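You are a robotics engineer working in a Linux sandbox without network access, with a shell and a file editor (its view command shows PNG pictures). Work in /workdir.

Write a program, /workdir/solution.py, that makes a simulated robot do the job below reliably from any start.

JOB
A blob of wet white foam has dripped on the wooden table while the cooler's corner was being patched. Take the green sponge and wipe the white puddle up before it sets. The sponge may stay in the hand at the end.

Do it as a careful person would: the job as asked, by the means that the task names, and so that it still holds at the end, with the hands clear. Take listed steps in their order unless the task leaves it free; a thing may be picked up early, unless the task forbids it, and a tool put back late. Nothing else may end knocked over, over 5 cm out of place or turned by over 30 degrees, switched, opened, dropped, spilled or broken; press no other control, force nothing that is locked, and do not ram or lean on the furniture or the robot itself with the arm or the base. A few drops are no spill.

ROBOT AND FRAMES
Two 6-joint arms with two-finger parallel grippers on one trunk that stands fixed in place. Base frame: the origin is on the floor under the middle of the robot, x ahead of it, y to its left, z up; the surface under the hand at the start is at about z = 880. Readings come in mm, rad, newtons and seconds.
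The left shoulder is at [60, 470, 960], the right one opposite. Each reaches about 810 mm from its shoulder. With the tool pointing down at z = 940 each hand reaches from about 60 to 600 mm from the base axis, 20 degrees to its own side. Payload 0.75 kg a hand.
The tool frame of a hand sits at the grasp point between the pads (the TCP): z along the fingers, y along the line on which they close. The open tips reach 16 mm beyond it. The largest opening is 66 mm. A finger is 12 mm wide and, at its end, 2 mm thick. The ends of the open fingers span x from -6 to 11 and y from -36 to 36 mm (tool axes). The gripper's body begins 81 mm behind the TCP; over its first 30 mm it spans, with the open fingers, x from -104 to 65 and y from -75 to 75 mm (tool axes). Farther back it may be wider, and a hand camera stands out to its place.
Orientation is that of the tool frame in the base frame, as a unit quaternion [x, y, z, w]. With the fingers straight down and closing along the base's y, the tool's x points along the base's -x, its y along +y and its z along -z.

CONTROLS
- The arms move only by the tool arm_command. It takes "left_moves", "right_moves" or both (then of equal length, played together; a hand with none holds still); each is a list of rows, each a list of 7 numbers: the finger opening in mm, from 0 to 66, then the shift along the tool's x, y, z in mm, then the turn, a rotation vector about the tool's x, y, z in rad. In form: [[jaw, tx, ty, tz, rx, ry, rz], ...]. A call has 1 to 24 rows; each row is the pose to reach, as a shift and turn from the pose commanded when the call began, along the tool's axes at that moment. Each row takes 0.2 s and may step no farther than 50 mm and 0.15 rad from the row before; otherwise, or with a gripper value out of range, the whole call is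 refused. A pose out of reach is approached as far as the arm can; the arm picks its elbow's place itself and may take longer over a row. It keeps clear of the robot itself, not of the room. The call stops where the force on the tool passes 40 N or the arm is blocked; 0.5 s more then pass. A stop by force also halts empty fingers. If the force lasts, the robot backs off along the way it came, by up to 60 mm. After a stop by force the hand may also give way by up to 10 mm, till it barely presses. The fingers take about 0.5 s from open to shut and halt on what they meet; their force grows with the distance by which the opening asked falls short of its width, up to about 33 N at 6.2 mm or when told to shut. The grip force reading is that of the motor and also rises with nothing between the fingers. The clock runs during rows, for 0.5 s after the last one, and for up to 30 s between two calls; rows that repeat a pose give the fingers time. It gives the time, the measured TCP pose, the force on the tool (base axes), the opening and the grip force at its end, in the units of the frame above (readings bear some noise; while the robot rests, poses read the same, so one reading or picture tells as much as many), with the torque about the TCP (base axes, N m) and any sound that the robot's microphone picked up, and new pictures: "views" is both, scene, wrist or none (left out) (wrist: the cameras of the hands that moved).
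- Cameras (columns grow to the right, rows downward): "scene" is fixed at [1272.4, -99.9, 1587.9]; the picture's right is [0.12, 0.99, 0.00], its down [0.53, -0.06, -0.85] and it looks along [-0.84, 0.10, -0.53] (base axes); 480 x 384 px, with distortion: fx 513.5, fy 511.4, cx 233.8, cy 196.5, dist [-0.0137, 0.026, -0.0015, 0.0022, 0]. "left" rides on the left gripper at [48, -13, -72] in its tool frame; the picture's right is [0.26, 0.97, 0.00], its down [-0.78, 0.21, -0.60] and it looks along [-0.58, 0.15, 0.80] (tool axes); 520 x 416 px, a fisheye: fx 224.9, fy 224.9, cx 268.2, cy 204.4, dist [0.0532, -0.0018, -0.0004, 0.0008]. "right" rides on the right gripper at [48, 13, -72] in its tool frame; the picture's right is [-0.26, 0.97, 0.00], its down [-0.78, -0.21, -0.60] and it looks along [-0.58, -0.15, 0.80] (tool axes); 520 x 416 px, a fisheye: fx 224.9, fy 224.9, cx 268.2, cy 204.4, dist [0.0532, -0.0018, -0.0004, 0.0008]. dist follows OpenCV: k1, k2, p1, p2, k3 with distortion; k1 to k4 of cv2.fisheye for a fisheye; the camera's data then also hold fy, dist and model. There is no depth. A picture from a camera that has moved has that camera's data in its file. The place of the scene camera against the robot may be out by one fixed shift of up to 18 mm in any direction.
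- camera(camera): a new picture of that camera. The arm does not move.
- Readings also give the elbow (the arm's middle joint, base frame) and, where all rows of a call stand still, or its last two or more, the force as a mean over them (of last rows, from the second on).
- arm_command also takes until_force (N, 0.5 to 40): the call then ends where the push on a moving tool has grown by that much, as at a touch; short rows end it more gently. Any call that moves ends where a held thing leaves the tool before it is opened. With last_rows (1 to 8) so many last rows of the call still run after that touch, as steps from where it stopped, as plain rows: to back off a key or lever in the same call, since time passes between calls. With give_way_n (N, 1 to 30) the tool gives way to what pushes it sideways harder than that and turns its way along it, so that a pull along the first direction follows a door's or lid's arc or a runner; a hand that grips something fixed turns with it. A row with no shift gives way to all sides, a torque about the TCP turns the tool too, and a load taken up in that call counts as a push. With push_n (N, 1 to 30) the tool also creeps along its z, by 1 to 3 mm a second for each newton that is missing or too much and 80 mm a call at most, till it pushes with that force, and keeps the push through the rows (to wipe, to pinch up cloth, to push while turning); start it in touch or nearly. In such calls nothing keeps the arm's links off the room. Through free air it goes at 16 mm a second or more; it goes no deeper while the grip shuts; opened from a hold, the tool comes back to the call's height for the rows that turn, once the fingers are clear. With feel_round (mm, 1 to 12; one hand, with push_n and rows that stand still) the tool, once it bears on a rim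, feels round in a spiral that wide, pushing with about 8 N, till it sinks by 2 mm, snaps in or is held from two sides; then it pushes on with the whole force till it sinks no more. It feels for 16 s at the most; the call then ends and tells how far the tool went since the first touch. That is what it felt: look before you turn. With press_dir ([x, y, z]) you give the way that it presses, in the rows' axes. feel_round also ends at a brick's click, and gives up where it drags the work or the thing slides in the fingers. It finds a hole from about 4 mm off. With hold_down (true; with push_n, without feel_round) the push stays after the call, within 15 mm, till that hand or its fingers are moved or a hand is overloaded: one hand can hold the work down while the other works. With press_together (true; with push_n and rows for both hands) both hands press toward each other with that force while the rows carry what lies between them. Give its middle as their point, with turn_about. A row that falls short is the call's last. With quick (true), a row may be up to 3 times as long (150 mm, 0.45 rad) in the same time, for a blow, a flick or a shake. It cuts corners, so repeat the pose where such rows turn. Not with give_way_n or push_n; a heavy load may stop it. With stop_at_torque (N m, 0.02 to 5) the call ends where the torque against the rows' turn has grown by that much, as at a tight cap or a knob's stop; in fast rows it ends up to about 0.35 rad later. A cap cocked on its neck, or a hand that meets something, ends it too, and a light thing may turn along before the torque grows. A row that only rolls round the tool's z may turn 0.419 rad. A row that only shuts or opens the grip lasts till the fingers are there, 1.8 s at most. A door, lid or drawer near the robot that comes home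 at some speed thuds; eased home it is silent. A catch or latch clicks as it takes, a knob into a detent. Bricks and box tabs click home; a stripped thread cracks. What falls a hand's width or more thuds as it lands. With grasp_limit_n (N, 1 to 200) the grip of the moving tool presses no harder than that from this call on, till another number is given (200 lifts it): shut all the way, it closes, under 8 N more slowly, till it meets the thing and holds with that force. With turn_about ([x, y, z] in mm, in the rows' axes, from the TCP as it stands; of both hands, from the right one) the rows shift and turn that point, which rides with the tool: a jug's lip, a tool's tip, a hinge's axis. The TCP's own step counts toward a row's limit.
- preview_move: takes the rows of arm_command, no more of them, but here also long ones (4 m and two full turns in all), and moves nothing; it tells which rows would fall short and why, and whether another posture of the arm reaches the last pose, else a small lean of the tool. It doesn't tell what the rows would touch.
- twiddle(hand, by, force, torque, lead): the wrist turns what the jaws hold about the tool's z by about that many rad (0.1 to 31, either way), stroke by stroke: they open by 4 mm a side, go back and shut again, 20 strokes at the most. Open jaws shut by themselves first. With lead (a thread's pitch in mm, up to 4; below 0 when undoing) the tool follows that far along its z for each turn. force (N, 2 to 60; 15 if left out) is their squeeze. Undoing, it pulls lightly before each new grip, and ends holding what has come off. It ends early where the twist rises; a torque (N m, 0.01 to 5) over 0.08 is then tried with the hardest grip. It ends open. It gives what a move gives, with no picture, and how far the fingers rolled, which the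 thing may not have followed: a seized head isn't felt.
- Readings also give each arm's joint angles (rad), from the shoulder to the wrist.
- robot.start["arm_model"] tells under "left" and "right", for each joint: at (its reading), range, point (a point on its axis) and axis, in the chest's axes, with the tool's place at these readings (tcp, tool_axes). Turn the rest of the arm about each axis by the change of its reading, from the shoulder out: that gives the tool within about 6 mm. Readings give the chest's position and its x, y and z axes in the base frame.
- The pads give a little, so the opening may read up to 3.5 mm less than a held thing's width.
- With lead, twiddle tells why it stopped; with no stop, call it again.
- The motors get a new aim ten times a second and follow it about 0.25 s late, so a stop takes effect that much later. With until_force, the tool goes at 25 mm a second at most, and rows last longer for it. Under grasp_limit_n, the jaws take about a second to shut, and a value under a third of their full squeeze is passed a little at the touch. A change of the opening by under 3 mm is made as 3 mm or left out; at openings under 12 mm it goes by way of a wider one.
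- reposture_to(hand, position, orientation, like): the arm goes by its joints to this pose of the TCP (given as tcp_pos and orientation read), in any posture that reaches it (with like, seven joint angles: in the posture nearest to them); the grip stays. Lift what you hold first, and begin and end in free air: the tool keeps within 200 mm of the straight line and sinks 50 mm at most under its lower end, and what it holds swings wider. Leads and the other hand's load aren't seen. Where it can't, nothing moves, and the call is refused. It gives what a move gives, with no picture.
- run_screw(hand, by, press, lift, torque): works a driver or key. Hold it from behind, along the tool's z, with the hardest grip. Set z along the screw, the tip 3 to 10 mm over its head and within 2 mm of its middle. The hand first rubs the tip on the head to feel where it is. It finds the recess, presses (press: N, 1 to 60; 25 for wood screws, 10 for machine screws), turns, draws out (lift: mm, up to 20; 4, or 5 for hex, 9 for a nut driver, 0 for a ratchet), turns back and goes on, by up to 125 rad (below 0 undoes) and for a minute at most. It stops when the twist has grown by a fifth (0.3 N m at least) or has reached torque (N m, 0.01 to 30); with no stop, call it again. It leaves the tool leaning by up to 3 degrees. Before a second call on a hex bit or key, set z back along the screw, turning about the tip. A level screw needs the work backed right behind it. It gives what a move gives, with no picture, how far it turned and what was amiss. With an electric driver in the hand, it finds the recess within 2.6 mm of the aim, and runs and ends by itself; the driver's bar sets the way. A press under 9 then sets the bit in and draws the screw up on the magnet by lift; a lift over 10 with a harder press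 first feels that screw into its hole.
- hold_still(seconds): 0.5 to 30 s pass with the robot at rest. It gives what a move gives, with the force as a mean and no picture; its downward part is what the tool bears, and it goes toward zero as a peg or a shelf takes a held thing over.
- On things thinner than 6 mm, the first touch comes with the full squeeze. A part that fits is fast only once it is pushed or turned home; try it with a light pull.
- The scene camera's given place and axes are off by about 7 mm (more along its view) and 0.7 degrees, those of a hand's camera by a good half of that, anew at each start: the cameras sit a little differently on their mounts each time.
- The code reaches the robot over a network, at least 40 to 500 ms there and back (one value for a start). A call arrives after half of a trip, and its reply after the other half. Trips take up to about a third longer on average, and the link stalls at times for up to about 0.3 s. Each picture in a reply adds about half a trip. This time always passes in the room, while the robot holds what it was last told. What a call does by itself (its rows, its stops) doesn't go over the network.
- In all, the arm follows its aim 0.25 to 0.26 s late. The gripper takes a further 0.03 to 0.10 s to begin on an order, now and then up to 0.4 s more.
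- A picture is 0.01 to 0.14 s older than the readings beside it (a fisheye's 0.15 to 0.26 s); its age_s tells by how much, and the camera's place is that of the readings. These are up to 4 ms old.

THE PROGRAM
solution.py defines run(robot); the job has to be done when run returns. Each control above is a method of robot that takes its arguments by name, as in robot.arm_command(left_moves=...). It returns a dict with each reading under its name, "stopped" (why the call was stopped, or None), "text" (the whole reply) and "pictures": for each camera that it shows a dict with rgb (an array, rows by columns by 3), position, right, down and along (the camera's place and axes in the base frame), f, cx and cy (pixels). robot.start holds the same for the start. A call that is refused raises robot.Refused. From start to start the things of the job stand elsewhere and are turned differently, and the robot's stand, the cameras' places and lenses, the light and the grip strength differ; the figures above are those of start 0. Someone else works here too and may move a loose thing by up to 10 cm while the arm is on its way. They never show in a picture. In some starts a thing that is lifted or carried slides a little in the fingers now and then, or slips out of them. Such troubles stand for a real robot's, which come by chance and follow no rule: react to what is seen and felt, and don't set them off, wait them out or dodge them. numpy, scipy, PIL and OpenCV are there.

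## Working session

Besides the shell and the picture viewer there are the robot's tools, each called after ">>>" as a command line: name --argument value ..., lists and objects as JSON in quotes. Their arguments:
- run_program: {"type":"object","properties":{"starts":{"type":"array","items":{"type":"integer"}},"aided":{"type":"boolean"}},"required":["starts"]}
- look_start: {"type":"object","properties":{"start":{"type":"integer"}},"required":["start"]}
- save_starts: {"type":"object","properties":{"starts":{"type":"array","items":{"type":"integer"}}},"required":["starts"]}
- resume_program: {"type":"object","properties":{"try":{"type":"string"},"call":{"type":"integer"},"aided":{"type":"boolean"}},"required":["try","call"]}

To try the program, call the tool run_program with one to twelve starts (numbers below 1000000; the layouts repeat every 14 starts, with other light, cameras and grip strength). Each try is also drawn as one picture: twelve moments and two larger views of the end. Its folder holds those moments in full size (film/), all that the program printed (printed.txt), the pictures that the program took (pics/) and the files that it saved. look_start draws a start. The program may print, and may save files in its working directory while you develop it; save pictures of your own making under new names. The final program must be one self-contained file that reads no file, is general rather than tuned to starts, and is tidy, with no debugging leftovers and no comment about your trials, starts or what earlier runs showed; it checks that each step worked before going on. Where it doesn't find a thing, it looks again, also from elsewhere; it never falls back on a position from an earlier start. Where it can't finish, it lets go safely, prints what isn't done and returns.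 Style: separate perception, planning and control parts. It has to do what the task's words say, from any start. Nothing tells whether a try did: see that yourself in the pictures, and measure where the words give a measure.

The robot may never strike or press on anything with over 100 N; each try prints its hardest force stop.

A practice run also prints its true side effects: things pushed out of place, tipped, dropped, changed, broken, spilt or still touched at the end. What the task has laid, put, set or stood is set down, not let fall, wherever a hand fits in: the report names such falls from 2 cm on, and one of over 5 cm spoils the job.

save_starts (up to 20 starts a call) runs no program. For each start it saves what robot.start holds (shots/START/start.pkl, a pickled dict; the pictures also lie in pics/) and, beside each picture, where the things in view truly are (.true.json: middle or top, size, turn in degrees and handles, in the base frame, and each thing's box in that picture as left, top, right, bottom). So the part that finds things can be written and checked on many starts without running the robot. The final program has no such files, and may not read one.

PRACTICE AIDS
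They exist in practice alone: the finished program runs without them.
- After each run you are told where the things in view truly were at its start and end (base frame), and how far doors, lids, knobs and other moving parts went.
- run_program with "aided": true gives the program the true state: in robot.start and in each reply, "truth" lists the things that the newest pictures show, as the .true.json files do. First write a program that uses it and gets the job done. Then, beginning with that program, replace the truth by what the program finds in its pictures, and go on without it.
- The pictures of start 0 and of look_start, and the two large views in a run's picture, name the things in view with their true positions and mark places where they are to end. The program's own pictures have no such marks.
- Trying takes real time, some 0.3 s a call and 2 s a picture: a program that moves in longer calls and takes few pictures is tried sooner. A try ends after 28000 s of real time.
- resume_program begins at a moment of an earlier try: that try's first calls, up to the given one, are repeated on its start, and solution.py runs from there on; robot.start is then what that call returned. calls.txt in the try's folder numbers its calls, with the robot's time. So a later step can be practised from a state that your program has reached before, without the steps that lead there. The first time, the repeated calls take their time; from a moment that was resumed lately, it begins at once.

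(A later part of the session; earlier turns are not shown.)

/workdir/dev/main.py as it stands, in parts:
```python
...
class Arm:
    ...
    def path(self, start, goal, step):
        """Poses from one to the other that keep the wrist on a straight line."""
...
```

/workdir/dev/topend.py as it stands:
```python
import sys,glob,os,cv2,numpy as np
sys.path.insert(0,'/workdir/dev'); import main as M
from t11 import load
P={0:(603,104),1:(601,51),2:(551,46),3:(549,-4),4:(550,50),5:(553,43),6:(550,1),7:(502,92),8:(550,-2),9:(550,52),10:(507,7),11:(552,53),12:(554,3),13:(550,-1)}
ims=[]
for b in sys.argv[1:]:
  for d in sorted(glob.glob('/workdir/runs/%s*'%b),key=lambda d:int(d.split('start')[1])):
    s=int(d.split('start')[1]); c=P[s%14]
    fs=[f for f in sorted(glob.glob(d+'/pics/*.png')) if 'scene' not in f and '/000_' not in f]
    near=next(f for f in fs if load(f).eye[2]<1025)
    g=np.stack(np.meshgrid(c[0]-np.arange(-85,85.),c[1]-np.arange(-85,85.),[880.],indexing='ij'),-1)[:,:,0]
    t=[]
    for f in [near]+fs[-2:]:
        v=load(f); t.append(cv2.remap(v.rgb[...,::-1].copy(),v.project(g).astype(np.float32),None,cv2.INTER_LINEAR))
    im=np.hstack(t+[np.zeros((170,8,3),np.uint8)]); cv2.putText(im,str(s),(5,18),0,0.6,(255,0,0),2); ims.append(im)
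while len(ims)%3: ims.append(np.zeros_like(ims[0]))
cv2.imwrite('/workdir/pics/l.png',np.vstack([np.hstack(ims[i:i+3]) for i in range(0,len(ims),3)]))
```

>>> run_program --starts '[278610,427837,260034,954785,176456,879999,782294,827781,115882,386251,616510,484589]'

```text
start 278610: the program ran to its end; ended at 91 s after 33 calls; force stops 0; side effects: none; picture: runs/039_start278610/film.png
truly, at the start (base frame, mm): sponge middle [486.0, -186.0, 896.0]; hanging loop middle [684.0, 137.0, 883.0]
truly, at the end (base frame, mm): sponge middle [406.0, 90.0, 930.0]; crumb of old foam middle [625.0, -10.0, 883.0], turned 30.0 degrees; hanging loop middle [684.0, 137.0, 883.0]; cooler latch middle [654.0, 312.0, 944.0], turned to -0.0 degrees (shut 0.0, open 90.0); bench brush middle [708.0, -15.0, 903.0], turned -86.0 degrees; sanding block middle [600.0, -250.0, 895.0], turned -80.0 degrees
truly, parts that move: cooler latch turns from 0 (shut) to 90 (open) degrees: -0 at the start, -0 to -0 on the way, -0 at the end; drain end carrying handle turns from 0 (shut) to 168 (open) degrees: -0 at the start, -0 to -0 on the way, -0 at the end
The puddle is wiped up; the sponge is still in the hand.

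start 427837: the program ran to its end; ended at 124 s after 57 calls; force stops 0; side effects: none; picture: runs/039_start427837/film.png
truly, at the start (base frame, mm): sponge middle [534.0, -96.0, 896.0]; crumb of old foam middle [675.0, 40.0, 883.0], turned 30.0 degrees
truly, at the end (base frame, mm): sponge middle [461.0, -48.0, 955.0]; crumb of old foam middle [675.0, 40.0, 883.0], turned 30.0 degrees; sanding block middle [650.0, -200.0, 895.0], turned -80.0 degrees; bench brush middle [758.0, 35.0, 903.0], turned -86.0 degrees; hanging loop middle [734.0, 187.0, 883.0]; cotton rag middle [661.0, -450.0, 881.0], its own corners [[590.0, -350.0, 881.0], [577.0, -537.0, 882.0], [727.0, -542.0, 888.0], [737.0, -360.0, 883.0]], 95% lying open
truly, parts that move: cooler latch turns from 0 (shut) to 90 (open) degrees: -0 at the start, -0 to -0 on the way, -0 at the end; cooler lid turns from 0 (shut) to 100 (open) degrees: -0 at the start, -0 to -0 on the way, -0 at the end
The puddle is wiped up; the sponge is still in the hand.

start 260034: the program ran to its end; ended at 77 s after 37 calls; force stops 0; side effects: none; picture: runs/039_start260034/film.png
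truly, at the start (base frame, mm): sponge middle [387.0, -265.0, 896.0]; sanding block middle [650.0, -250.0, 895.0], turned -80.0 degrees
truly, at the end (base frame, mm): sponge middle [457.0, 92.0, 937.0]; crumb of old foam middle [675.0, -10.0, 883.0], turned 30.0 degrees; hanging loop middle [734.0, 137.0, 883.0]; cooler latch middle [704.0, 312.0, 944.0], turned to -0.0 degrees (shut 0.0, open 90.0); bench brush middle [758.0, -15.0, 903.0], turned -86.0 degrees; sanding block middle [650.0, -250.0, 895.0], turned -80.0 degrees
truly, parts that move: cooler latch turns from 0 (shut) to 90 (open) degrees: -0 at the start, -0 to -0 on the way, -0 at the end; drain end carrying handle turns from 0 (shut) to 168 (open) degrees: -0 at the start, -0 to -0 on the way, -0 at the end
The puddle is wiped up; the sponge is still in the hand.

start 954785: the program ran to its end; ended at 112 s after 54 calls; force stops 0; side effects: none; picture: runs/039_start954785/film.png
truly, at the start (base frame, mm): sponge middle [355.0, -84.0, 896.0]; sanding block middle [650.0, -250.0, 895.0], turned -80.0 degrees
truly, at the end (base frame, mm): sponge middle [457.0, 100.0, 953.0]; crumb of old foam middle [675.0, -10.0, 883.0], turned 30.0 degrees; hanging loop middle [734.0, 137.0, 883.0]; cooler latch middle [704.0, 312.0, 944.0], turned to -0.0 degrees (shut 0.0, open 90.0); bench brush middle [758.0, -15.0, 903.0], turned -86.0 degrees; sanding block middle [650.0, -250.0, 895.0], turned -80.0 degrees
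truly, parts that move: cooler latch turns from 0 (shut) to 90 (open) degrees: -0 at the start, -0 to -0 on the way, -0 at the end; drain end carrying handle turns from 0 (shut) to 168 (open) degrees: -0 at the start, -0 to -0 on the way, -0 at the end
The puddle is wiped up; the sponge is still in the hand.

start 176456: the program ran to its end; ended at 124 s after 65 calls; force stops 0; side effects: none; picture: runs/039_start176456/film.png
truly, at the start (base frame, mm): sponge middle [389.0, -62.0, 896.0]; crumb of old foam middle [725.0, 90.0, 883.0], turned 30.0 degrees
truly, at the end (base frame, mm): sponge middle [520.0, -10.0, 959.0]; sanding block middle [700.0, -150.0, 895.0], turned -80.0 degrees; crumb of old foam middle [725.0, 90.0, 883.0], turned 30.0 degrees; bench brush middle [808.0, 85.0, 903.0], turned -86.0 degrees; hanging loop middle [784.0, 237.0, 883.0]; plastic spreader middle [914.0, -88.0, 884.0], turned 28.0 degrees; cotton rag middle [711.0, -400.0, 881.0], its own corners [[640.0, -300.0, 881.0], [627.0, -487.0, 882.0], [777.0, -492.0, 888.0], [787.0, -310.0, 883.0]], 95% lying open; clear zip bag middle [878.0, -245.0, 882.0]
truly, parts that move: cooler latch turns from 0 (shut) to 90 (open) degrees: -0 at the start, -0 to -0 on the way, -0 at the end; cooler lid turns from 0 (shut) to 100 (open) degrees: -0 at the start, -0 to -0 on the way, -0 at the end
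The puddle is wiped up; the sponge is still in the hand.

start 879999: the program ran to its end; ended at 117 s after 58 calls; force stops 0; side effects: none; picture: runs/039_start879999/film.png
truly, at the start (base frame, mm): sponge middle [381.0, -150.0, 896.0]; sanding block middle [700.0, -200.0, 895.0], turned -80.0 degrees; cotton rag middle [711.0, -450.0, 881.0], its own corners [[640.0, -350.0, 881.0], [627.0, -537.0, 882.0], [777.0, -542.0, 888.0], [787.0, -360.0, 883.0]], 95% lying open
truly, at the end (base frame, mm): sponge middle [513.0, -46.0, 961.0]; crumb of old foam middle [725.0, 40.0, 883.0], turned 30.0 degrees; sanding block middle [700.0, -200.0, 895.0], turned -80.0 degrees; bench brush middle [808.0, 35.0, 903.0], turned -86.0 degrees; hanging loop middle [784.0, 187.0, 883.0]
truly, parts that move: cooler latch turns from 0 (shut) to 90 (open) degrees: -0 at the start, -0 to -0 on the way, -0 at the end; drain end carrying handle turns from 0 (shut) to 168 (open) degrees: -0 at the start, -0 to -0 on the way, -0 at the end; cooler lid turns from 0 (shut) to 100 (open) degrees: -0 at the start, -0 to -0 on the way, -0 at the end
The puddle is wiped up; the sponge is still in the hand.

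start 782294: the program ran to its end; ended at 118 s after 59 calls; force stops 0; side effects: none; picture: runs/039_start782294/film.png
truly, at the start (base frame, mm): sponge middle [441.0, -196.0, 896.0]; sanding block middle [650.0, -200.0, 895.0], turned -80.0 degrees
truly, at the end (base frame, mm): sponge middle [462.0, -37.0, 959.0]; crumb of old foam middle [675.0, 40.0, 883.0], turned 30.0 degrees; sanding block middle [650.0, -200.0, 895.0], turned -80.0 degrees; bench brush middle [758.0, 35.0, 903.0], turned -86.0 degrees; hanging loop middle [734.0, 187.0, 883.0]; cotton rag middle [661.0, -450.0, 881.0], its own corners [[590.0, -350.0, 881.0], [577.0, -537.0, 882.0], [727.0, -542.0, 888.0], [737.0, -360.0, 883.0]], 95% lying open
truly, parts that move: cooler latch turns from 0 (shut) to 90 (open) degrees: -0 at the start, -0 to -0 on the way, -0 at the end; drain end carrying handle turns from 0 (shut) to 168 (open) degrees: -0 at the start, -0 to -0 on the way, -0 at the end; cooler lid turns from 0 (shut) to 100 (open) degrees: -0 at the start, -0 to -0 on the way, -0 at the end
The puddle is wiped up; the sponge is still in the hand.

start 827781: the program ran to its end; ended at 120 s after 55 calls; force stops 0; side effects: none; picture: runs/039_start827781/film.png
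truly, at the start (base frame, mm): sponge middle [331.0, -98.0, 896.0]; sanding block middle [650.0, -250.0, 895.0], turned -80.0 degrees
truly, at the end (base frame, mm): sponge middle [459.0, -91.0, 954.0]; crumb of old foam middle [675.0, -10.0, 883.0], turned 30.0 degrees; sanding block middle [650.0, -250.0, 895.0], turned -80.0 degrees; bench brush middle [758.0, -15.0, 903.0], turned -86.0 degrees; hanging loop middle [734.0, 137.0, 883.0]; cotton rag middle [661.0, -500.0, 881.0], its own corners [[590.0, -400.0, 881.0], [577.0, -587.0, 882.0], [727.0, -592.0, 888.0], [737.0, -410.0, 883.0]], 95% lying open
truly, parts that move: cooler latch turns from 0 (shut) to 90 (open) degrees: -0 at the start, -0 to -0 on the way, -0 at the end; drain end carrying handle turns from 0 (shut) to 168 (open) degrees: -0 at the start, -0 to -0 on the way, -0 at the end; cooler lid turns from 0 (shut) to 100 (open) degrees: -0 at the start, -0 to -0 on the way, -0 at the end
The puddle is wiped up; the sponge is still in the hand.

start 115882: the program ran to its end; ended at 85 s after 41 calls; force stops 0; side effects: none; picture: runs/039_start115882/film.png
truly, at the start (base frame, mm): sponge middle [401.0, 6.0, 896.0]; sanding block middle [650.0, -200.0, 895.0], turned -80.0 degrees
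truly, at the end (base frame, mm): sponge middle [457.0, -11.0, 937.0]; crumb of old foam middle [675.0, 40.0, 883.0], turned 30.0 degrees; sanding block middle [650.0, -200.0, 895.0], turned -80.0 degrees; bench brush middle [758.0, 35.0, 903.0], turned -86.0 degrees; hanging loop middle [734.0, 187.0, 883.0]; cotton rag middle [661.0, -450.0, 881.0], its own corners [[590.0, -350.0, 881.0], [577.0, -537.0, 882.0], [727.0, -542.0, 888.0], [737.0, -360.0, 883.0]], 95% lying open; plastic spreader middle [864.0, -138.0, 884.0], turned 28.0 degrees
truly, parts that move: cooler latch turns from 0 (shut) to 90 (open) degrees: -0 at the start, -0 to -0 on the way, -0 at the end; drain end carrying handle turns from 0 (shut) to 168 (open) degrees: -0 at the start, -0 to -0 on the way, -0 at the end; cooler lid turns from 0 (shut) to 100 (open) degrees: -0 at the start, -0 to -0 on the way, -0 at the end
The puddle is wiped up; the sponge is still in the hand.

start 386251: the program ran to its end; ended at 156 s after 67 calls; force stops 1, the hardest at 40 N; side effects: none; picture: runs/039_start386251/film.png
truly, at the start (base frame, mm): sponge middle [546.0, -133.0, 896.0]; sanding block middle [650.0, -200.0, 895.0], turned -80.0 degrees
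truly, at the end (base frame, mm): sponge middle [468.0, -45.0, 954.0]; crumb of old foam middle [675.0, 40.0, 883.0], turned 30.0 degrees; sanding block middle [650.0, -200.0, 895.0], turned -80.0 degrees; bench brush middle [758.0, 35.0, 903.0], turned -86.0 degrees; hanging loop middle [734.0, 187.0, 883.0]; cotton rag middle [661.0, -450.0, 881.0], its own corners [[590.0, -350.0, 881.0], [577.0, -537.0, 882.0], [727.0, -542.0, 888.0], [737.0, -360.0, 883.0]], 95% lying open
truly, parts that move: cooler latch turns from 0 (shut) to 90 (open) degrees: -0 at the start, -0 to -0 on the way, -0 at the end; drain end carrying handle turns from 0 (shut) to 168 (open) degrees: -0 at the start, -0 to -0 on the way, -0 at the end; cooler lid turns from 0 (shut) to 100 (open) degrees: -0 at the start, -0 to -0 on the way, -0 at the end
The puddle is wiped up; the sponge is still in the hand.

start 616510: the program ran to its end; ended at 80 s after 37 calls; force stops 0; side effects: none; picture: runs/039_start616510/film.png
truly, at the start (base frame, mm): sponge middle [438.0, -246.0, 896.0]; sanding block middle [650.0, -250.0, 895.0], turned -80.0 degrees
truly, at the end (base frame, mm): sponge middle [456.0, 90.0, 958.0]; crumb of old foam middle [675.0, -10.0, 883.0], turned 30.0 degrees; hanging loop middle [734.0, 137.0, 883.0]; cooler latch middle [704.0, 312.0, 944.0], turned to -0.0 degrees (shut 0.0, open 90.0); bench brush middle [758.0, -15.0, 903.0], turned -86.0 degrees; sanding block middle [650.0, -250.0, 895.0], turned -80.0 degrees
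truly, parts that move: cooler latch turns from 0 (shut) to 90 (open) degrees: -0 at the start, -0 to -0 on the way, -0 at the end; drain end carrying handle turns from 0 (shut) to 168 (open) degrees: -0 at the start, -0 to -0 on the way, -0 at the end
The puddle is wiped up; the sponge is still in the hand.

start 484589: the program ran to its end; ended at 75 s after 36 calls; force stops 0; side effects: none; picture: runs/039_start484589/film.png
truly, at the start (base frame, mm): sponge middle [300.0, -11.0, 896.0]; sanding block middle [600.0, -150.0, 895.0], turned -80.0 degrees; hanging loop middle [684.0, 237.0, 883.0]; cooler latch middle [655.0, 412.0, 944.0], turned to -0.0 degrees (shut 0.0, open 90.0)
truly, at the end (base frame, mm): sponge middle [415.0, 2.0, 950.0]; crumb of old foam middle [625.0, 90.0, 883.0], turned 30.0 degrees; sanding block middle [600.0, -150.0, 895.0], turned -80.0 degrees; bench brush middle [708.0, 85.0, 903.0], turned -86.0 degrees; cotton rag middle [611.0, -400.0, 881.0], its own corners [[540.0, -300.0, 881.0], [527.0, -487.0, 882.0], [677.0, -492.0, 888.0], [687.0, -310.0, 883.0]], 95% lying open; hanging loop middle [684.0, 237.0, 883.0]; plastic spreader middle [814.0, -88.0, 884.0], turned 28.0 degrees
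truly, parts that move: cooler latch turns from 0 (shut) to 90 (open) degrees: -0 at the start, -0 to -0 on the way, -0 at the end; drain end carrying handle turns from 0 (shut) to 168 (open) degrees: -0 at the start, -0 to -0 on the way, -0 at the end; cooler lid turns from 0 (shut) to 100 (open) degrees: -0 at the start, -0 to -0 on the way, -0 at the end
The puddle is wiped up; the sponge is still in the hand.
```

```bash
cd /workdir; python dev/topend.py 039; for s in 386251 278610; do echo $s; ls runs/039_start$s/pics | grep png | sed 's/.png//' | tr '\n' ' '; echo; done; tail -n 40 runs/039_start386251/calls.txt | awk '{printf "%s:%s ",$1,$2}'
```

```text
386251
000_left 000_right 000_scene 002_left 004_left 007_right 008_right 010_right 011_right 012_right 014_right 020_right 035_right 044_right 048_left 050_left 051_left 052_left 054_left 055_left 062_left 089_left 090_left 
278610
000_left 000_right 000_scene 002_right 004_right 005_right 007_right 008_right 009_right 011_right 012_right 017_right 044_right 046_right 
28:61.0 29:63.0 30:64.7 31:66.7 32:68.3 33:69.7 34:71.3 35:74.8 36:78.9 37:81.7 38:83.7 39:85.4 40:87.6 41:91.5 42:93.2 43:94.4 44:96.8 45:98.0 46:99.9 47:102.8 48:104.4 49:105.7 50:107.2 51:108.3 52:109.6 53:112.3 54:115.3 55:118.7 56:121.8 57:125.2 58:128.4 59:130.3 60:134.0 61:137.4 62:140.6 63:144.0 64:147.1 65:149.1 66:151.7 67:155.1 
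```

View /workdir/pics/l.png

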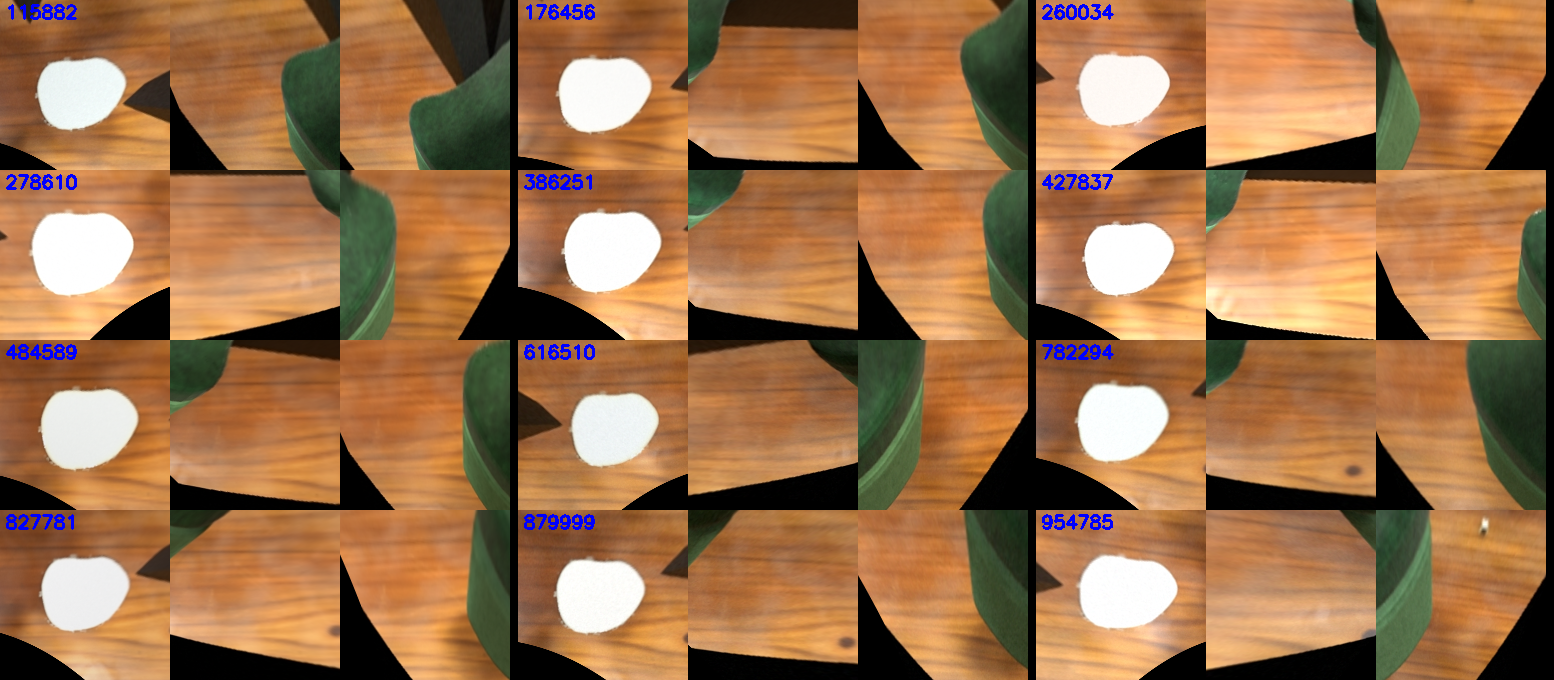

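View /workdir/runs/039_start386251/film.png

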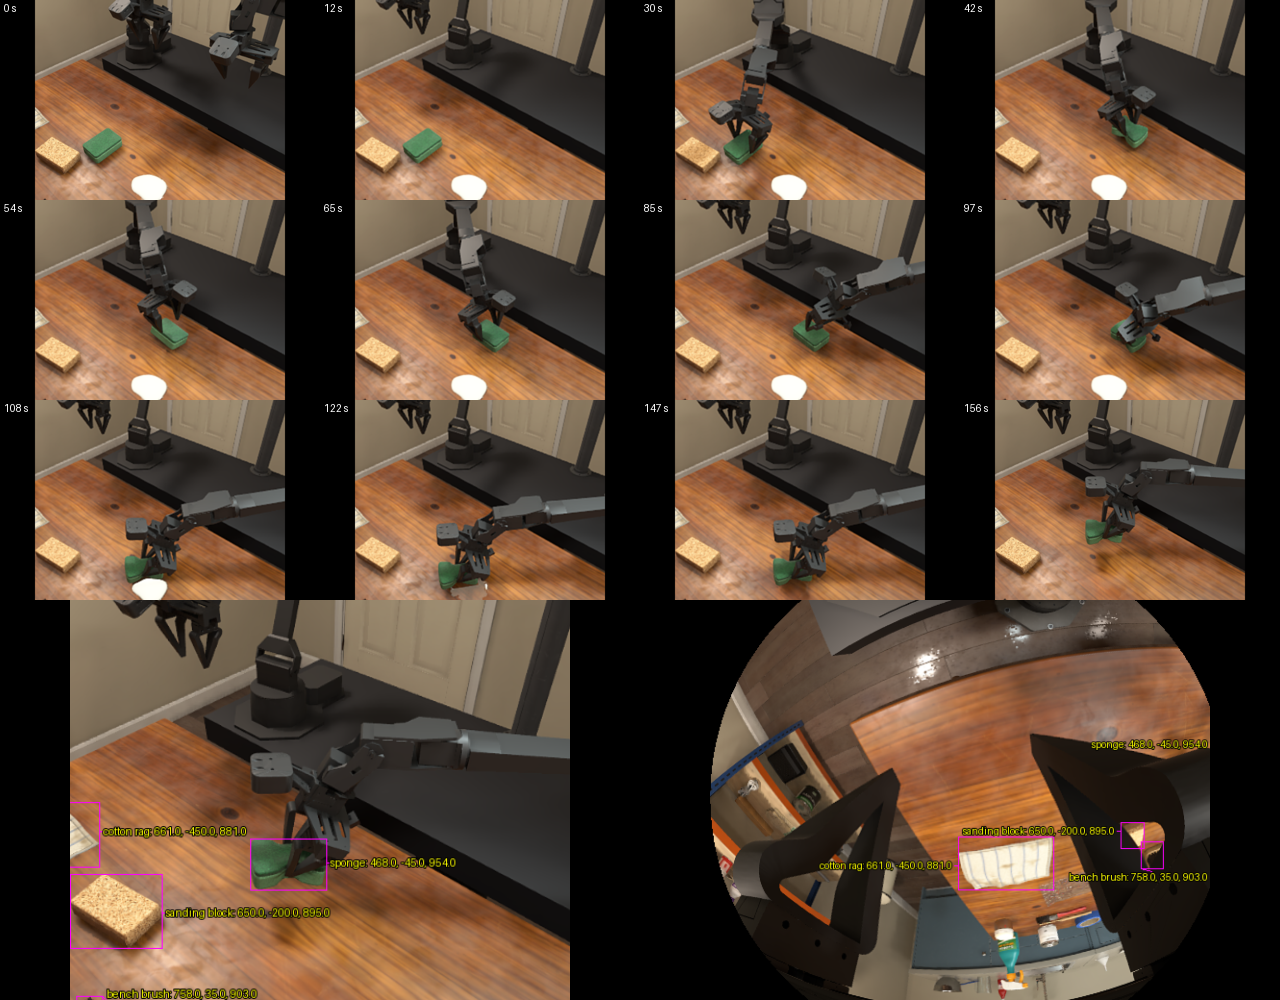

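>>> run_program --starts '[653486,664057,650618,62227,940042,545733,885710,268059,356064,862389,185434,65553]'

```text
start 653486: the program ran to its end; ended at 76 s after 37 calls; force stops 0; side effects: none; picture: runs/040_start653486/film.png
truly, at the start (base frame, mm): sponge middle [369.0, -49.0, 896.0]; sanding block middle [650.0, -250.0, 895.0], turned -80.0 degrees; crumb of old foam middle [675.0, -10.0, 883.0], turned 30.0 degrees
truly, at the end (base frame, mm): sponge middle [455.0, 90.0, 962.0]; crumb of old foam middle [675.0, -10.0, 883.0], turned 30.0 degrees; hanging loop middle [734.0, 137.0, 883.0]; cooler latch middle [705.0, 312.0, 944.0], turned to -0.0 degrees (shut 0.0, open 90.0); bench brush middle [758.0, -15.0, 903.0], turned -86.0 degrees; sanding block middle [650.0, -250.0, 895.0], turned -80.0 degrees
truly, parts that move: cooler latch turns from 0 (shut) to 90 (open) degrees: -0 at the start, -0 to -0 on the way, -0 at the end; drain end carrying handle turns from 0 (shut) to 168 (open) degrees: -0 at the start, -0 to -0 on the way, -0 at the end
The puddle is wiped up; the sponge is still in the hand.

start 664057: the program ran to its end; ended at 81 s after 38 calls; force stops 0; side effects: none; picture: runs/040_start664057/film.png
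truly, at the start (base frame, mm): sponge middle [365.0, -42.0, 896.0]; sanding block middle [650.0, -200.0, 895.0], turned -80.0 degrees
truly, at the end (base frame, mm): sponge middle [460.0, -42.0, 961.0]; crumb of old foam middle [675.0, 40.0, 883.0], turned 30.0 degrees; sanding block middle [650.0, -200.0, 895.0], turned -80.0 degrees; bench brush middle [758.0, 35.0, 903.0], turned -86.0 degrees; hanging loop middle [734.0, 187.0, 883.0]; cotton rag middle [661.0, -450.0, 881.0], its own corners [[590.0, -350.0, 881.0], [577.0, -537.0, 882.0], [727.0, -542.0, 888.0], [737.0, -360.0, 883.0]], 95% lying open
truly, parts that move: cooler latch turns from 0 (shut) to 90 (open) degrees: -0 at the start, -0 to -0 on the way, -0 at the end; drain end carrying handle turns from 0 (shut) to 168 (open) degrees: -0 at the start, -0 to -0 on the way, -0 at the end; cooler lid turns from 0 (shut) to 100 (open) degrees: -0 at the start, -0 to -0 on the way, -0 at the end
The puddle is wiped up; the sponge is still in the hand.

start 650618: the program ran to its end; ended at 74 s after 35 calls; force stops 0; side effects: none; picture: runs/040_start650618/film.png
truly, at the start (base frame, mm): sponge middle [486.0, -186.0, 896.0]; sanding block middle [600.0, -250.0, 895.0], turned -80.0 degrees; cotton rag middle [611.0, -500.0, 881.0], its own corners [[540.0, -400.0, 881.0], [527.0, -587.0, 882.0], [677.0, -592.0, 888.0], [687.0, -410.0, 883.0]], 95% lying open
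truly, at the end (base frame, mm): sponge middle [402.0, 92.0, 953.0]; crumb of old foam middle [625.0, -10.0, 883.0], turned 30.0 degrees; hanging loop middle [684.0, 137.0, 883.0]; cooler latch middle [654.0, 312.0, 944.0], turned to -0.0 degrees (shut 0.0, open 90.0); bench brush middle [708.0, -15.0, 903.0], turned -86.0 degrees; sanding block middle [600.0, -250.0, 895.0], turned -80.0 degrees
truly, parts that move: cooler latch turns from 0 (shut) to 90 (open) degrees: -0 at the start, -0 to -0 on the way, -0 at the end; drain end carrying handle turns from 0 (shut) to 168 (open) degrees: -0 at the start, -0 to -0 on the way, -0 at the end
The puddle is wiped up; the sponge is still in the hand.

start 62227: the program ran to its end; ended at 113 s after 58 calls; force stops 0; side effects: none; picture: runs/040_start62227/film.png
truly, at the start (base frame, mm): sponge middle [534.0, -96.0, 896.0]; sanding block middle [650.0, -200.0, 895.0], turned -80.0 degrees
truly, at the end (base frame, mm): sponge middle [458.0, -47.0, 956.0]; crumb of old foam middle [675.0, 40.0, 883.0], turned 30.0 degrees; sanding block middle [650.0, -200.0, 895.0], turned -80.0 degrees; bench brush middle [758.0, 35.0, 903.0], turned -86.0 degrees; hanging loop middle [734.0, 187.0, 883.0]; cotton rag middle [661.0, -450.0, 881.0], its own corners [[590.0, -350.0, 881.0], [577.0, -537.0, 882.0], [727.0, -542.0, 888.0], [737.0, -360.0, 883.0]], 95% lying open; plastic spreader middle [864.0, -138.0, 884.0], turned 28.0 degrees
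truly, parts that move: cooler latch turns from 0 (shut) to 90 (open) degrees: -0 at the start, -0 to -0 on the way, -0 at the end; drain end carrying handle turns from 0 (shut) to 168 (open) degrees: -0 at the start, -0 to -0 on the way, -0 at the end; cooler lid turns from 0 (shut) to 100 (open) degrees: -0 at the start, -0 to -0 on the way, -0 at the end
The puddle is wiped up; the sponge is still in the hand.

start 940042: the program ran to its end; ended at 75 s after 34 calls; force stops 0; side effects: none; picture: runs/040_start940042/film.png
truly, at the start (base frame, mm): sponge middle [387.0, -265.0, 896.0]; sanding block middle [650.0, -250.0, 895.0], turned -80.0 degrees; cotton rag middle [661.0, -500.0, 881.0], its own corners [[590.0, -400.0, 881.0], [577.0, -587.0, 882.0], [727.0, -592.0, 888.0], [737.0, -410.0, 883.0]], 95% lying open
truly, at the end (base frame, mm): sponge middle [460.0, 95.0, 944.0]; crumb of old foam middle [675.0, -10.0, 883.0], turned 30.0 degrees; hanging loop middle [734.0, 137.0, 883.0]; cooler latch middle [704.0, 312.0, 944.0], turned to -0.0 degrees (shut 0.0, open 90.0); bench brush middle [758.0, -15.0, 903.0], turned -86.0 degrees; sanding block middle [650.0, -250.0, 895.0], turned -80.0 degrees
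truly, parts that move: cooler latch turns from 0 (shut) to 90 (open) degrees: -0 at the start, -0 to -0 on the way, -0 at the end; drain end carrying handle turns from 0 (shut) to 168 (open) degrees: -0 at the start, -0 to -0 on the way, -0 at the end
The puddle is wiped up; the sponge is still in the hand.

start 545733: the program ran to its end; ended at 109 s after 55 calls; force stops 0; side effects: none; picture: runs/040_start545733/film.png
truly, at the start (base frame, mm): sponge middle [355.0, -84.0, 896.0]; crumb of old foam middle [675.0, -10.0, 883.0], turned 30.0 degrees
truly, at the end (base frame, mm): sponge middle [450.0, 98.0, 954.0]; crumb of old foam middle [675.0, -10.0, 883.0], turned 30.0 degrees; hanging loop middle [734.0, 137.0, 883.0]; cooler latch middle [704.0, 312.0, 944.0], turned to -0.0 degrees (shut 0.0, open 90.0); bench brush middle [758.0, -15.0, 903.0], turned -86.0 degrees; sanding block middle [650.0, -250.0, 895.0], turned -80.0 degrees
truly, parts that move: cooler latch turns from 0 (shut) to 90 (open) degrees: -0 at the start, -0 to -0 on the way, -0 at the end; drain end carrying handle turns from 0 (shut) to 168 (open) degrees: -0 at the start, -0 to -0 on the way, -0 at the end
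The puddle is wiped up; the sponge is still in the hand.

start 885710: the program ran to its end; ended at 139 s after 65 calls; force stops 0; side effects: none; picture: runs/040_start885710/film.png
truly, at the start (base frame, mm): sponge middle [389.0, -62.0, 896.0]; sanding block middle [700.0, -150.0, 895.0], turned -80.0 degrees
truly, at the end (base frame, mm): sponge middle [525.0, -6.0, 948.0]; crumb of old foam middle [725.0, 90.0, 883.0], turned 30.0 degrees; sanding block middle [700.0, -150.0, 895.0], turned -80.0 degrees; bench brush middle [808.0, 85.0, 903.0], turned -86.0 degrees; hanging loop middle [784.0, 237.0, 883.0]; plastic spreader middle [914.0, -88.0, 884.0], turned 28.0 degrees; clear zip bag middle [878.0, -245.0, 882.0]; cotton rag middle [711.0, -400.0, 881.0], its own corners [[640.0, -300.0, 881.0], [627.0, -487.0, 882.0], [777.0, -492.0, 888.0], [787.0, -310.0, 883.0]], 95% lying open
truly, parts that move: cooler latch turns from 0 (shut) to 90 (open) degrees: -0 at the start, -0 to -0 on the way, -0 at the end; drain end carrying handle turns from 0 (shut) to 168 (open) degrees: -0 at the start, -0 to -0 on the way, -0 at the end; cooler lid turns from 0 (shut) to 100 (open) degrees: -0 at the start, -0 to -0 on the way, -0 at the end
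The puddle is wiped up; the sponge is still in the hand.

start 268059: the program ran to its end; ended at 128 s after 67 calls; force stops 0; side effects: none; picture: runs/040_start268059/film.png
truly, at the start (base frame, mm): sponge middle [381.0, -150.0, 896.0]; sanding block middle [700.0, -200.0, 895.0], turned -80.0 degrees
truly, at the end (base frame, mm): sponge middle [513.0, -48.0, 952.0]; sanding block middle [700.0, -200.0, 895.0], turned -80.0 degrees; bench brush middle [808.0, 35.0, 903.0], turned -86.0 degrees; hanging loop middle [784.0, 187.0, 883.0]
truly, parts that move: cooler latch turns from 0 (shut) to 90 (open) degrees: -0 at the start, -0 to -0 on the way, -0 at the end; drain end carrying handle turns from 0 (shut) to 168 (open) degrees: -0 at the start, -0 to -0 on the way, -0 at the end; cooler lid turns from 0 (shut) to 100 (open) degrees: -0 at the start, -0 to -0 on the way, -0 at the end
The puddle is wiped up; the sponge is still in the hand.

start 356064: the program ran to its end; ended at 141 s after 74 calls; force stops 0; side effects: none; picture: runs/040_start356064/film.png
truly, at the start (base frame, mm): sponge middle [441.0, -196.0, 896.0]; sanding block middle [650.0, -200.0, 895.0], turned -80.0 degrees; cotton rag middle [661.0, -450.0, 881.0], its own corners [[590.0, -350.0, 881.0], [577.0, -537.0, 882.0], [727.0, -542.0, 888.0], [737.0, -360.0, 883.0]], 95% lying open; crumb of old foam middle [675.0, 40.0, 883.0], turned 30.0 degrees
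truly, at the end (base frame, mm): sponge middle [457.0, -43.0, 958.0]; crumb of old foam middle [675.0, 40.0, 883.0], turned 30.0 degrees; sanding block middle [650.0, -200.0, 895.0], turned -80.0 degrees; bench brush middle [758.0, 35.0, 903.0], turned -86.0 degrees; hanging loop middle [734.0, 187.0, 883.0]; cotton rag middle [661.0, -450.0, 881.0], its own corners [[590.0, -350.0, 881.0], [577.0, -537.0, 882.0], [727.0, -542.0, 888.0], [737.0, -360.0, 883.0]], 95% lying open
truly, parts that move: cooler latch turns from 0 (shut) to 90 (open) degrees: -0 at the start, -0 to -0 on the way, -0 at the end; drain end carrying handle turns from 0 (shut) to 168 (open) degrees: -0 at the start, -0 to -0 on the way, -0 at the end; cooler lid turns from 0 (shut) to 100 (open) degrees: -0 at the start, -0 to -0 on the way, -0 at the end
The puddle is wiped up; the sponge is still in the hand.

start 862389: the program ran to its end; ended at 111 s after 57 calls; force stops 1, the hardest at 40 N; side effects: none; picture: runs/040_start862389/film.png
truly, at the start (base frame, mm): sponge middle [331.0, -98.0, 896.0]; sanding block middle [650.0, -250.0, 895.0], turned -80.0 degrees
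truly, at the end (base frame, mm): sponge middle [452.0, -91.0, 962.0]; crumb of old foam middle [675.0, -10.0, 883.0], turned 30.0 degrees; sanding block middle [650.0, -250.0, 895.0], turned -80.0 degrees; bench brush middle [758.0, -15.0, 903.0], turned -86.0 degrees; hanging loop middle [734.0, 137.0, 883.0]; cotton rag middle [661.0, -500.0, 881.0], its own corners [[590.0, -400.0, 881.0], [577.0, -587.0, 882.0], [727.0, -592.0, 888.0], [737.0, -410.0, 883.0]], 95% lying open
truly, parts that move: cooler latch turns from 0 (shut) to 90 (open) degrees: -0 at the start, -0 to -0 on the way, -0 at the end; cooler lid turns from 0 (shut) to 100 (open) degrees: -0 at the start, -0 to -0 on the way, -0 at the end
The puddle is wiped up; the sponge is still in the hand.

start 185434: the program ran to its end; ended at 75 s after 36 calls; force stops 0; side effects: none; picture: runs/040_start185434/film.png
truly, at the start (base frame, mm): sponge middle [401.0, 6.0, 896.0]; sanding block middle [650.0, -200.0, 895.0], turned -80.0 degrees
truly, at the end (base frame, mm): sponge middle [460.0, -50.0, 953.0]; crumb of old foam middle [675.0, 40.0, 883.0], turned 30.0 degrees; sanding block middle [650.0, -200.0, 895.0], turned -80.0 degrees; bench brush middle [758.0, 35.0, 903.0], turned -86.0 degrees; hanging loop middle [734.0, 187.0, 883.0]; cotton rag middle [661.0, -450.0, 881.0], its own corners [[590.0, -350.0, 881.0], [577.0, -537.0, 882.0], [727.0, -542.0, 888.0], [737.0, -360.0, 883.0]], 95% lying open; plastic spreader middle [864.0, -138.0, 884.0], turned 28.0 degrees
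truly, parts that move: cooler latch turns from 0 (shut) to 90 (open) degrees: -0 at the start, -0 to -0 on the way, -0 at the end; cooler lid turns from 0 (shut) to 100 (open) degrees: -0 at the start, -0 to -0 on the way, -0 at the end
The puddle is wiped up; the sponge is still in the hand.

start 65553: the program ran to its end; ended at 132 s after 64 calls; force stops 0; side effects: none; picture: runs/040_start65553/film.png
truly, at the start (base frame, mm): sponge middle [546.0, -133.0, 896.0]; sanding block middle [650.0, -200.0, 895.0], turned -80.0 degrees; hanging loop middle [734.0, 187.0, 883.0]; cooler latch middle [704.0, 362.0, 944.0], turned to -0.0 degrees (shut 0.0, open 90.0)
truly, at the end (base frame, mm): sponge middle [467.0, -43.0, 950.0]; crumb of old foam middle [675.0, 40.0, 883.0], turned 30.0 degrees; sanding block middle [650.0, -200.0, 895.0], turned -80.0 degrees; bench brush middle [758.0, 35.0, 903.0], turned -86.0 degrees; hanging loop middle [734.0, 187.0, 883.0]; cotton rag middle [661.0, -450.0, 881.0], its own corners [[590.0, -350.0, 881.0], [577.0, -537.0, 882.0], [727.0, -542.0, 888.0], [737.0, -360.0, 883.0]], 95% lying open
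truly, parts that move: cooler latch turns from 0 (shut) to 90 (open) degrees: -0 at the start, -0 to -0 on the way, -0 at the end; drain end carrying handle turns from 0 (shut) to 168 (open) degrees: -0 at the start, -0 to -0 on the way, -0 at the end; cooler lid turns from 0 (shut) to 100 (open) degrees: -0 at the start, -0 to -0 on the way, -0 at the end
The puddle is wiped up; the sponge is still in the hand.
```

```bash
cd /workdir; python dev/topend.py 040; cmp solution.py dev/main.py && cmp solution.py runs/040_start65553/solution.py && echo same; python - <<'EOF'
import glob,os
for d in sorted(glob.glob('runs/039_*')+glob.glob('runs/040_*')):
    fs=[os.path.basename(f)[:5] for f in sorted(glob.glob(d+'/pics/*.png')) if '/000_' not in f]
    n=[int(f[:3]) for f in fs]
    rel=[fs[i] for i in range(1,len(fs)-2) if 8<=n[i]-n[i-1]<=18]
    print(os.path.basename(d),len(rel),rel)
EOF
grep -n '#' solution.py | cut -c1-130 | head -40; awk '{printf "%s:%s ",$1,$2}' runs/040_start862389/calls.txt | cut -d' ' -f36-
```

```text
same
039_start115882 0 []
039_start176456 2 ['024_r', '036_r']
039_start260034 0 []
039_start278610 0 []
039_start386251 2 ['035_r', '044_r']
039_start427837 1 ['032_r']
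039_start484589 0 []
039_start616510 1 ['020_r']
039_start782294 1 ['031_r']
039_start827781 1 ['029_r']
039_start879999 1 ['031_r']
039_start954785 1 ['029_r']
040_start185434 0 []
040_start268059 2 ['031_r', '040_r']
040_start356064 3 ['033_r', '042_r', '051_r']
040_start545733 1 ['029_r']
040_start62227 1 ['031_r']
040_start650618 0 []
040_start653486 0 []
040_start65553 2 ['031_r', '041_r']
040_start664057 0 []
040_start862389 1 ['028_r']
040_start885710 2 ['033_r', '042_r']
040_start940042 0 []
22:SPONGE_SIZE = np.array([95.6, 64.6, 29.6])  # the box that bounds its outline
23:SPONGE_Z = TABLE_Z + 17.0                   # the height of that box's middle
24:FINGERTIPS = np.array([3.0, 0.0, 16.0])     # the point between them, tool frame
36:# ------------------------------------------------------------------ geometry
84:# ---------------------------------------------------------------- perception
101:    clear: np.ndarray   # 1 where the picture shows the room, 0 on the fingers and the lens's rim
174:LENS_RIM = 1.19     # the radius of a fisheye's picture, in focal lengths
176:# The outline of an open finger's end as the hand's camera sees it, tool frame.
234:    yaw: float          # of its long axis
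235:    tilt: np.ndarray    # how far the camera that saw it leans from its readings
236:    misfit: float = 0.0  # pixels between the outline seen and that of the box
327:    contrast: float     # how clearly its rim stands out from the wood
399:# ------------------------------------------------------------------ planning
403:PORTER_LEANS = np.radians([20, 30, 10, 40])     # for merely moving the sponge
404:GOOD_MARGIN, LEAST_MARGIN = 28.0, 12.0          # within the arm's reach
406:GRIP_Z = TABLE_Z + 24.0                     # the TCP's height while the held sponge lies on the table
407:CARRY_HEIGHT, HOVER_HEIGHT = 58.0, 90.0     # above GRIP_Z
408:CLEAR_Z = TABLE_Z + 52.0                    # a fingertip this high is off the lying sponge
409:GRIP_ALONG, GRIP_DEPTH = -1.0, 21.0         # the fingertips' place from the middle of the sponge's top
410:ENTRY_ROLL = 0.27                           # of the hand, while its first finger goes down
411:SURVEYS = ((300, 158), (330, 200), (270, 175))          # far and near ranges from eye to puddle
412:HOVERS = ((35, 90), (40, 95), (60, 115), (20, 105))     # viewpoints behind and above the sponge
414:LANE, STROKE = 18.0, 54.0                   # the lanes' spacing, and half a stroke's length
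415:INSPECTION_SPOTS = ((-50, 135), (-5, -135), (-35, -105), (-15, 120))    # ahead of and beside the puddle
416:SPECK_AREA = 30.0                           # less pale table than this counts as clean, mm^2
546:    slack: float        # mm to spare, in both arms' reach and in bare table
577:# ------------------------------------------------------------------- control
586:        self.aim = self.pose        # the pose last commanded
588:        self.eyes = []              # where the camera was found to sit, tool frame
589:        self.grasp = None           # how the sponge is held
590:        self.load = None            # the middle of the held sponge, tool frame
797:        self.wiper = None                   # the hand that is to wipe
798:        self.wiping_tilt = np.zeros(2)      # how far it leans from its readings over the puddle
799:        self.target = None                  # the middle of the next round of strokes
36:64.7 37:65.6 38:66.4 39:67.2 40:67.9 41:68.7 42:71.1 43:73.7 44:76.2 45:79.0 46:82.5 47:85.7 48:86.9 49:88.5 50:91.9 51:94.9 52:97.6 53:101.1 54:103.9 55:105.4 56:107.7 57:110.5 
```

View /workdir/pics/l.png

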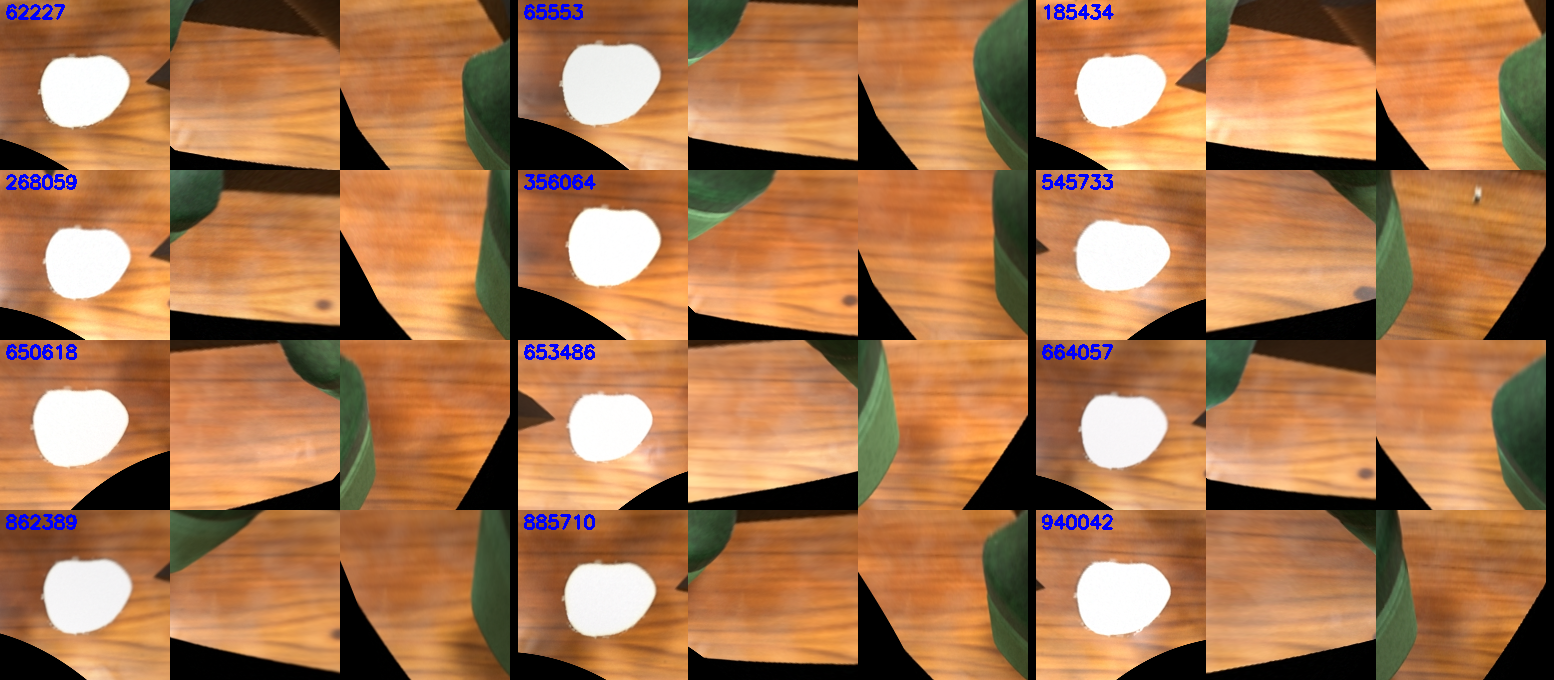

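```bash
cd /workdir; python - <<'EOF'
import cv2,numpy as np
L=[('039_start176456',24),('039_start176456',36),('039_start616510',20),('039_start386251',35),('040_start268059',31),('040_start356064',33),('040_start356064',42),('040_start65553',31),('040_start885710',33),('040_start885710',42)]
ims=[]
for d,n in L:
    im=cv2.resize(cv2.imread(f'runs/{d}/pics/{n:03d}_right.png'),(260,208),interpolation=cv2.INTER_AREA); cv2.putText(im,f'{d[9:]} {n}',(5,18),0,0.6,(0,255,255),2); ims.append(im)
cv2.imwrite('pics/a.png',np.vstack([np.hstack(ims[:5]),np.hstack(ims[5:])]))
EOF
```

```text
(no output)
```

View /workdir/pics/a.png

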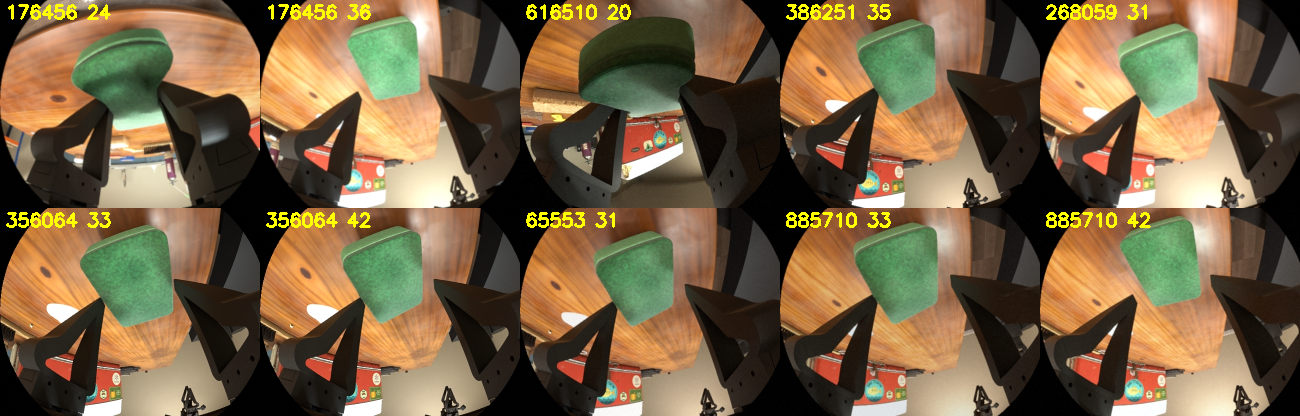

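```bash
cd /workdir; python dev/topend.py 027 031; python -c "
import cv2; im=cv2.imread('pics/l.png'); cv2.imwrite('pics/l.png',cv2.resize(im,None,fx=0.75,fy=0.75,interpolation=cv2.INTER_AREA))"; cmp solution.py runs/040_start65553/solution.py && echo "final file = tested file"
```

```text
final file = tested file
```

View /workdir/pics/l.png

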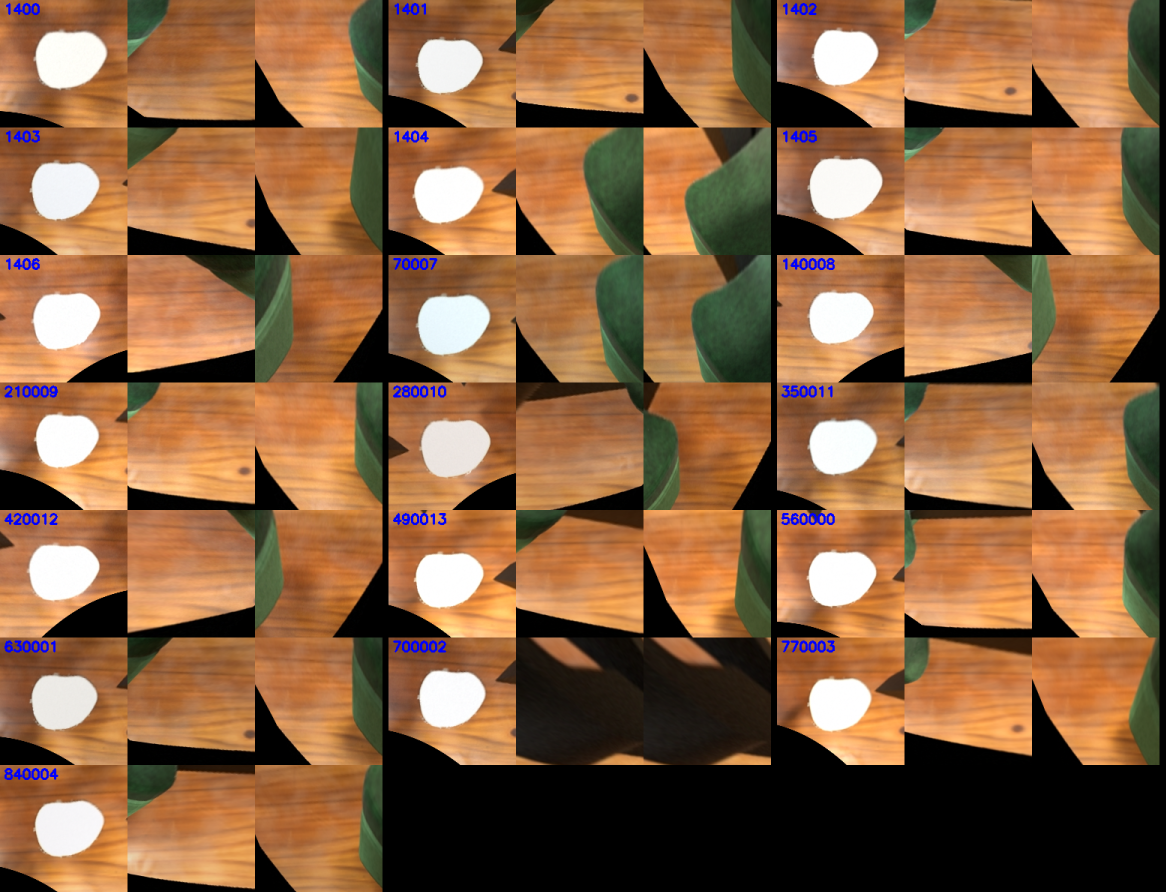

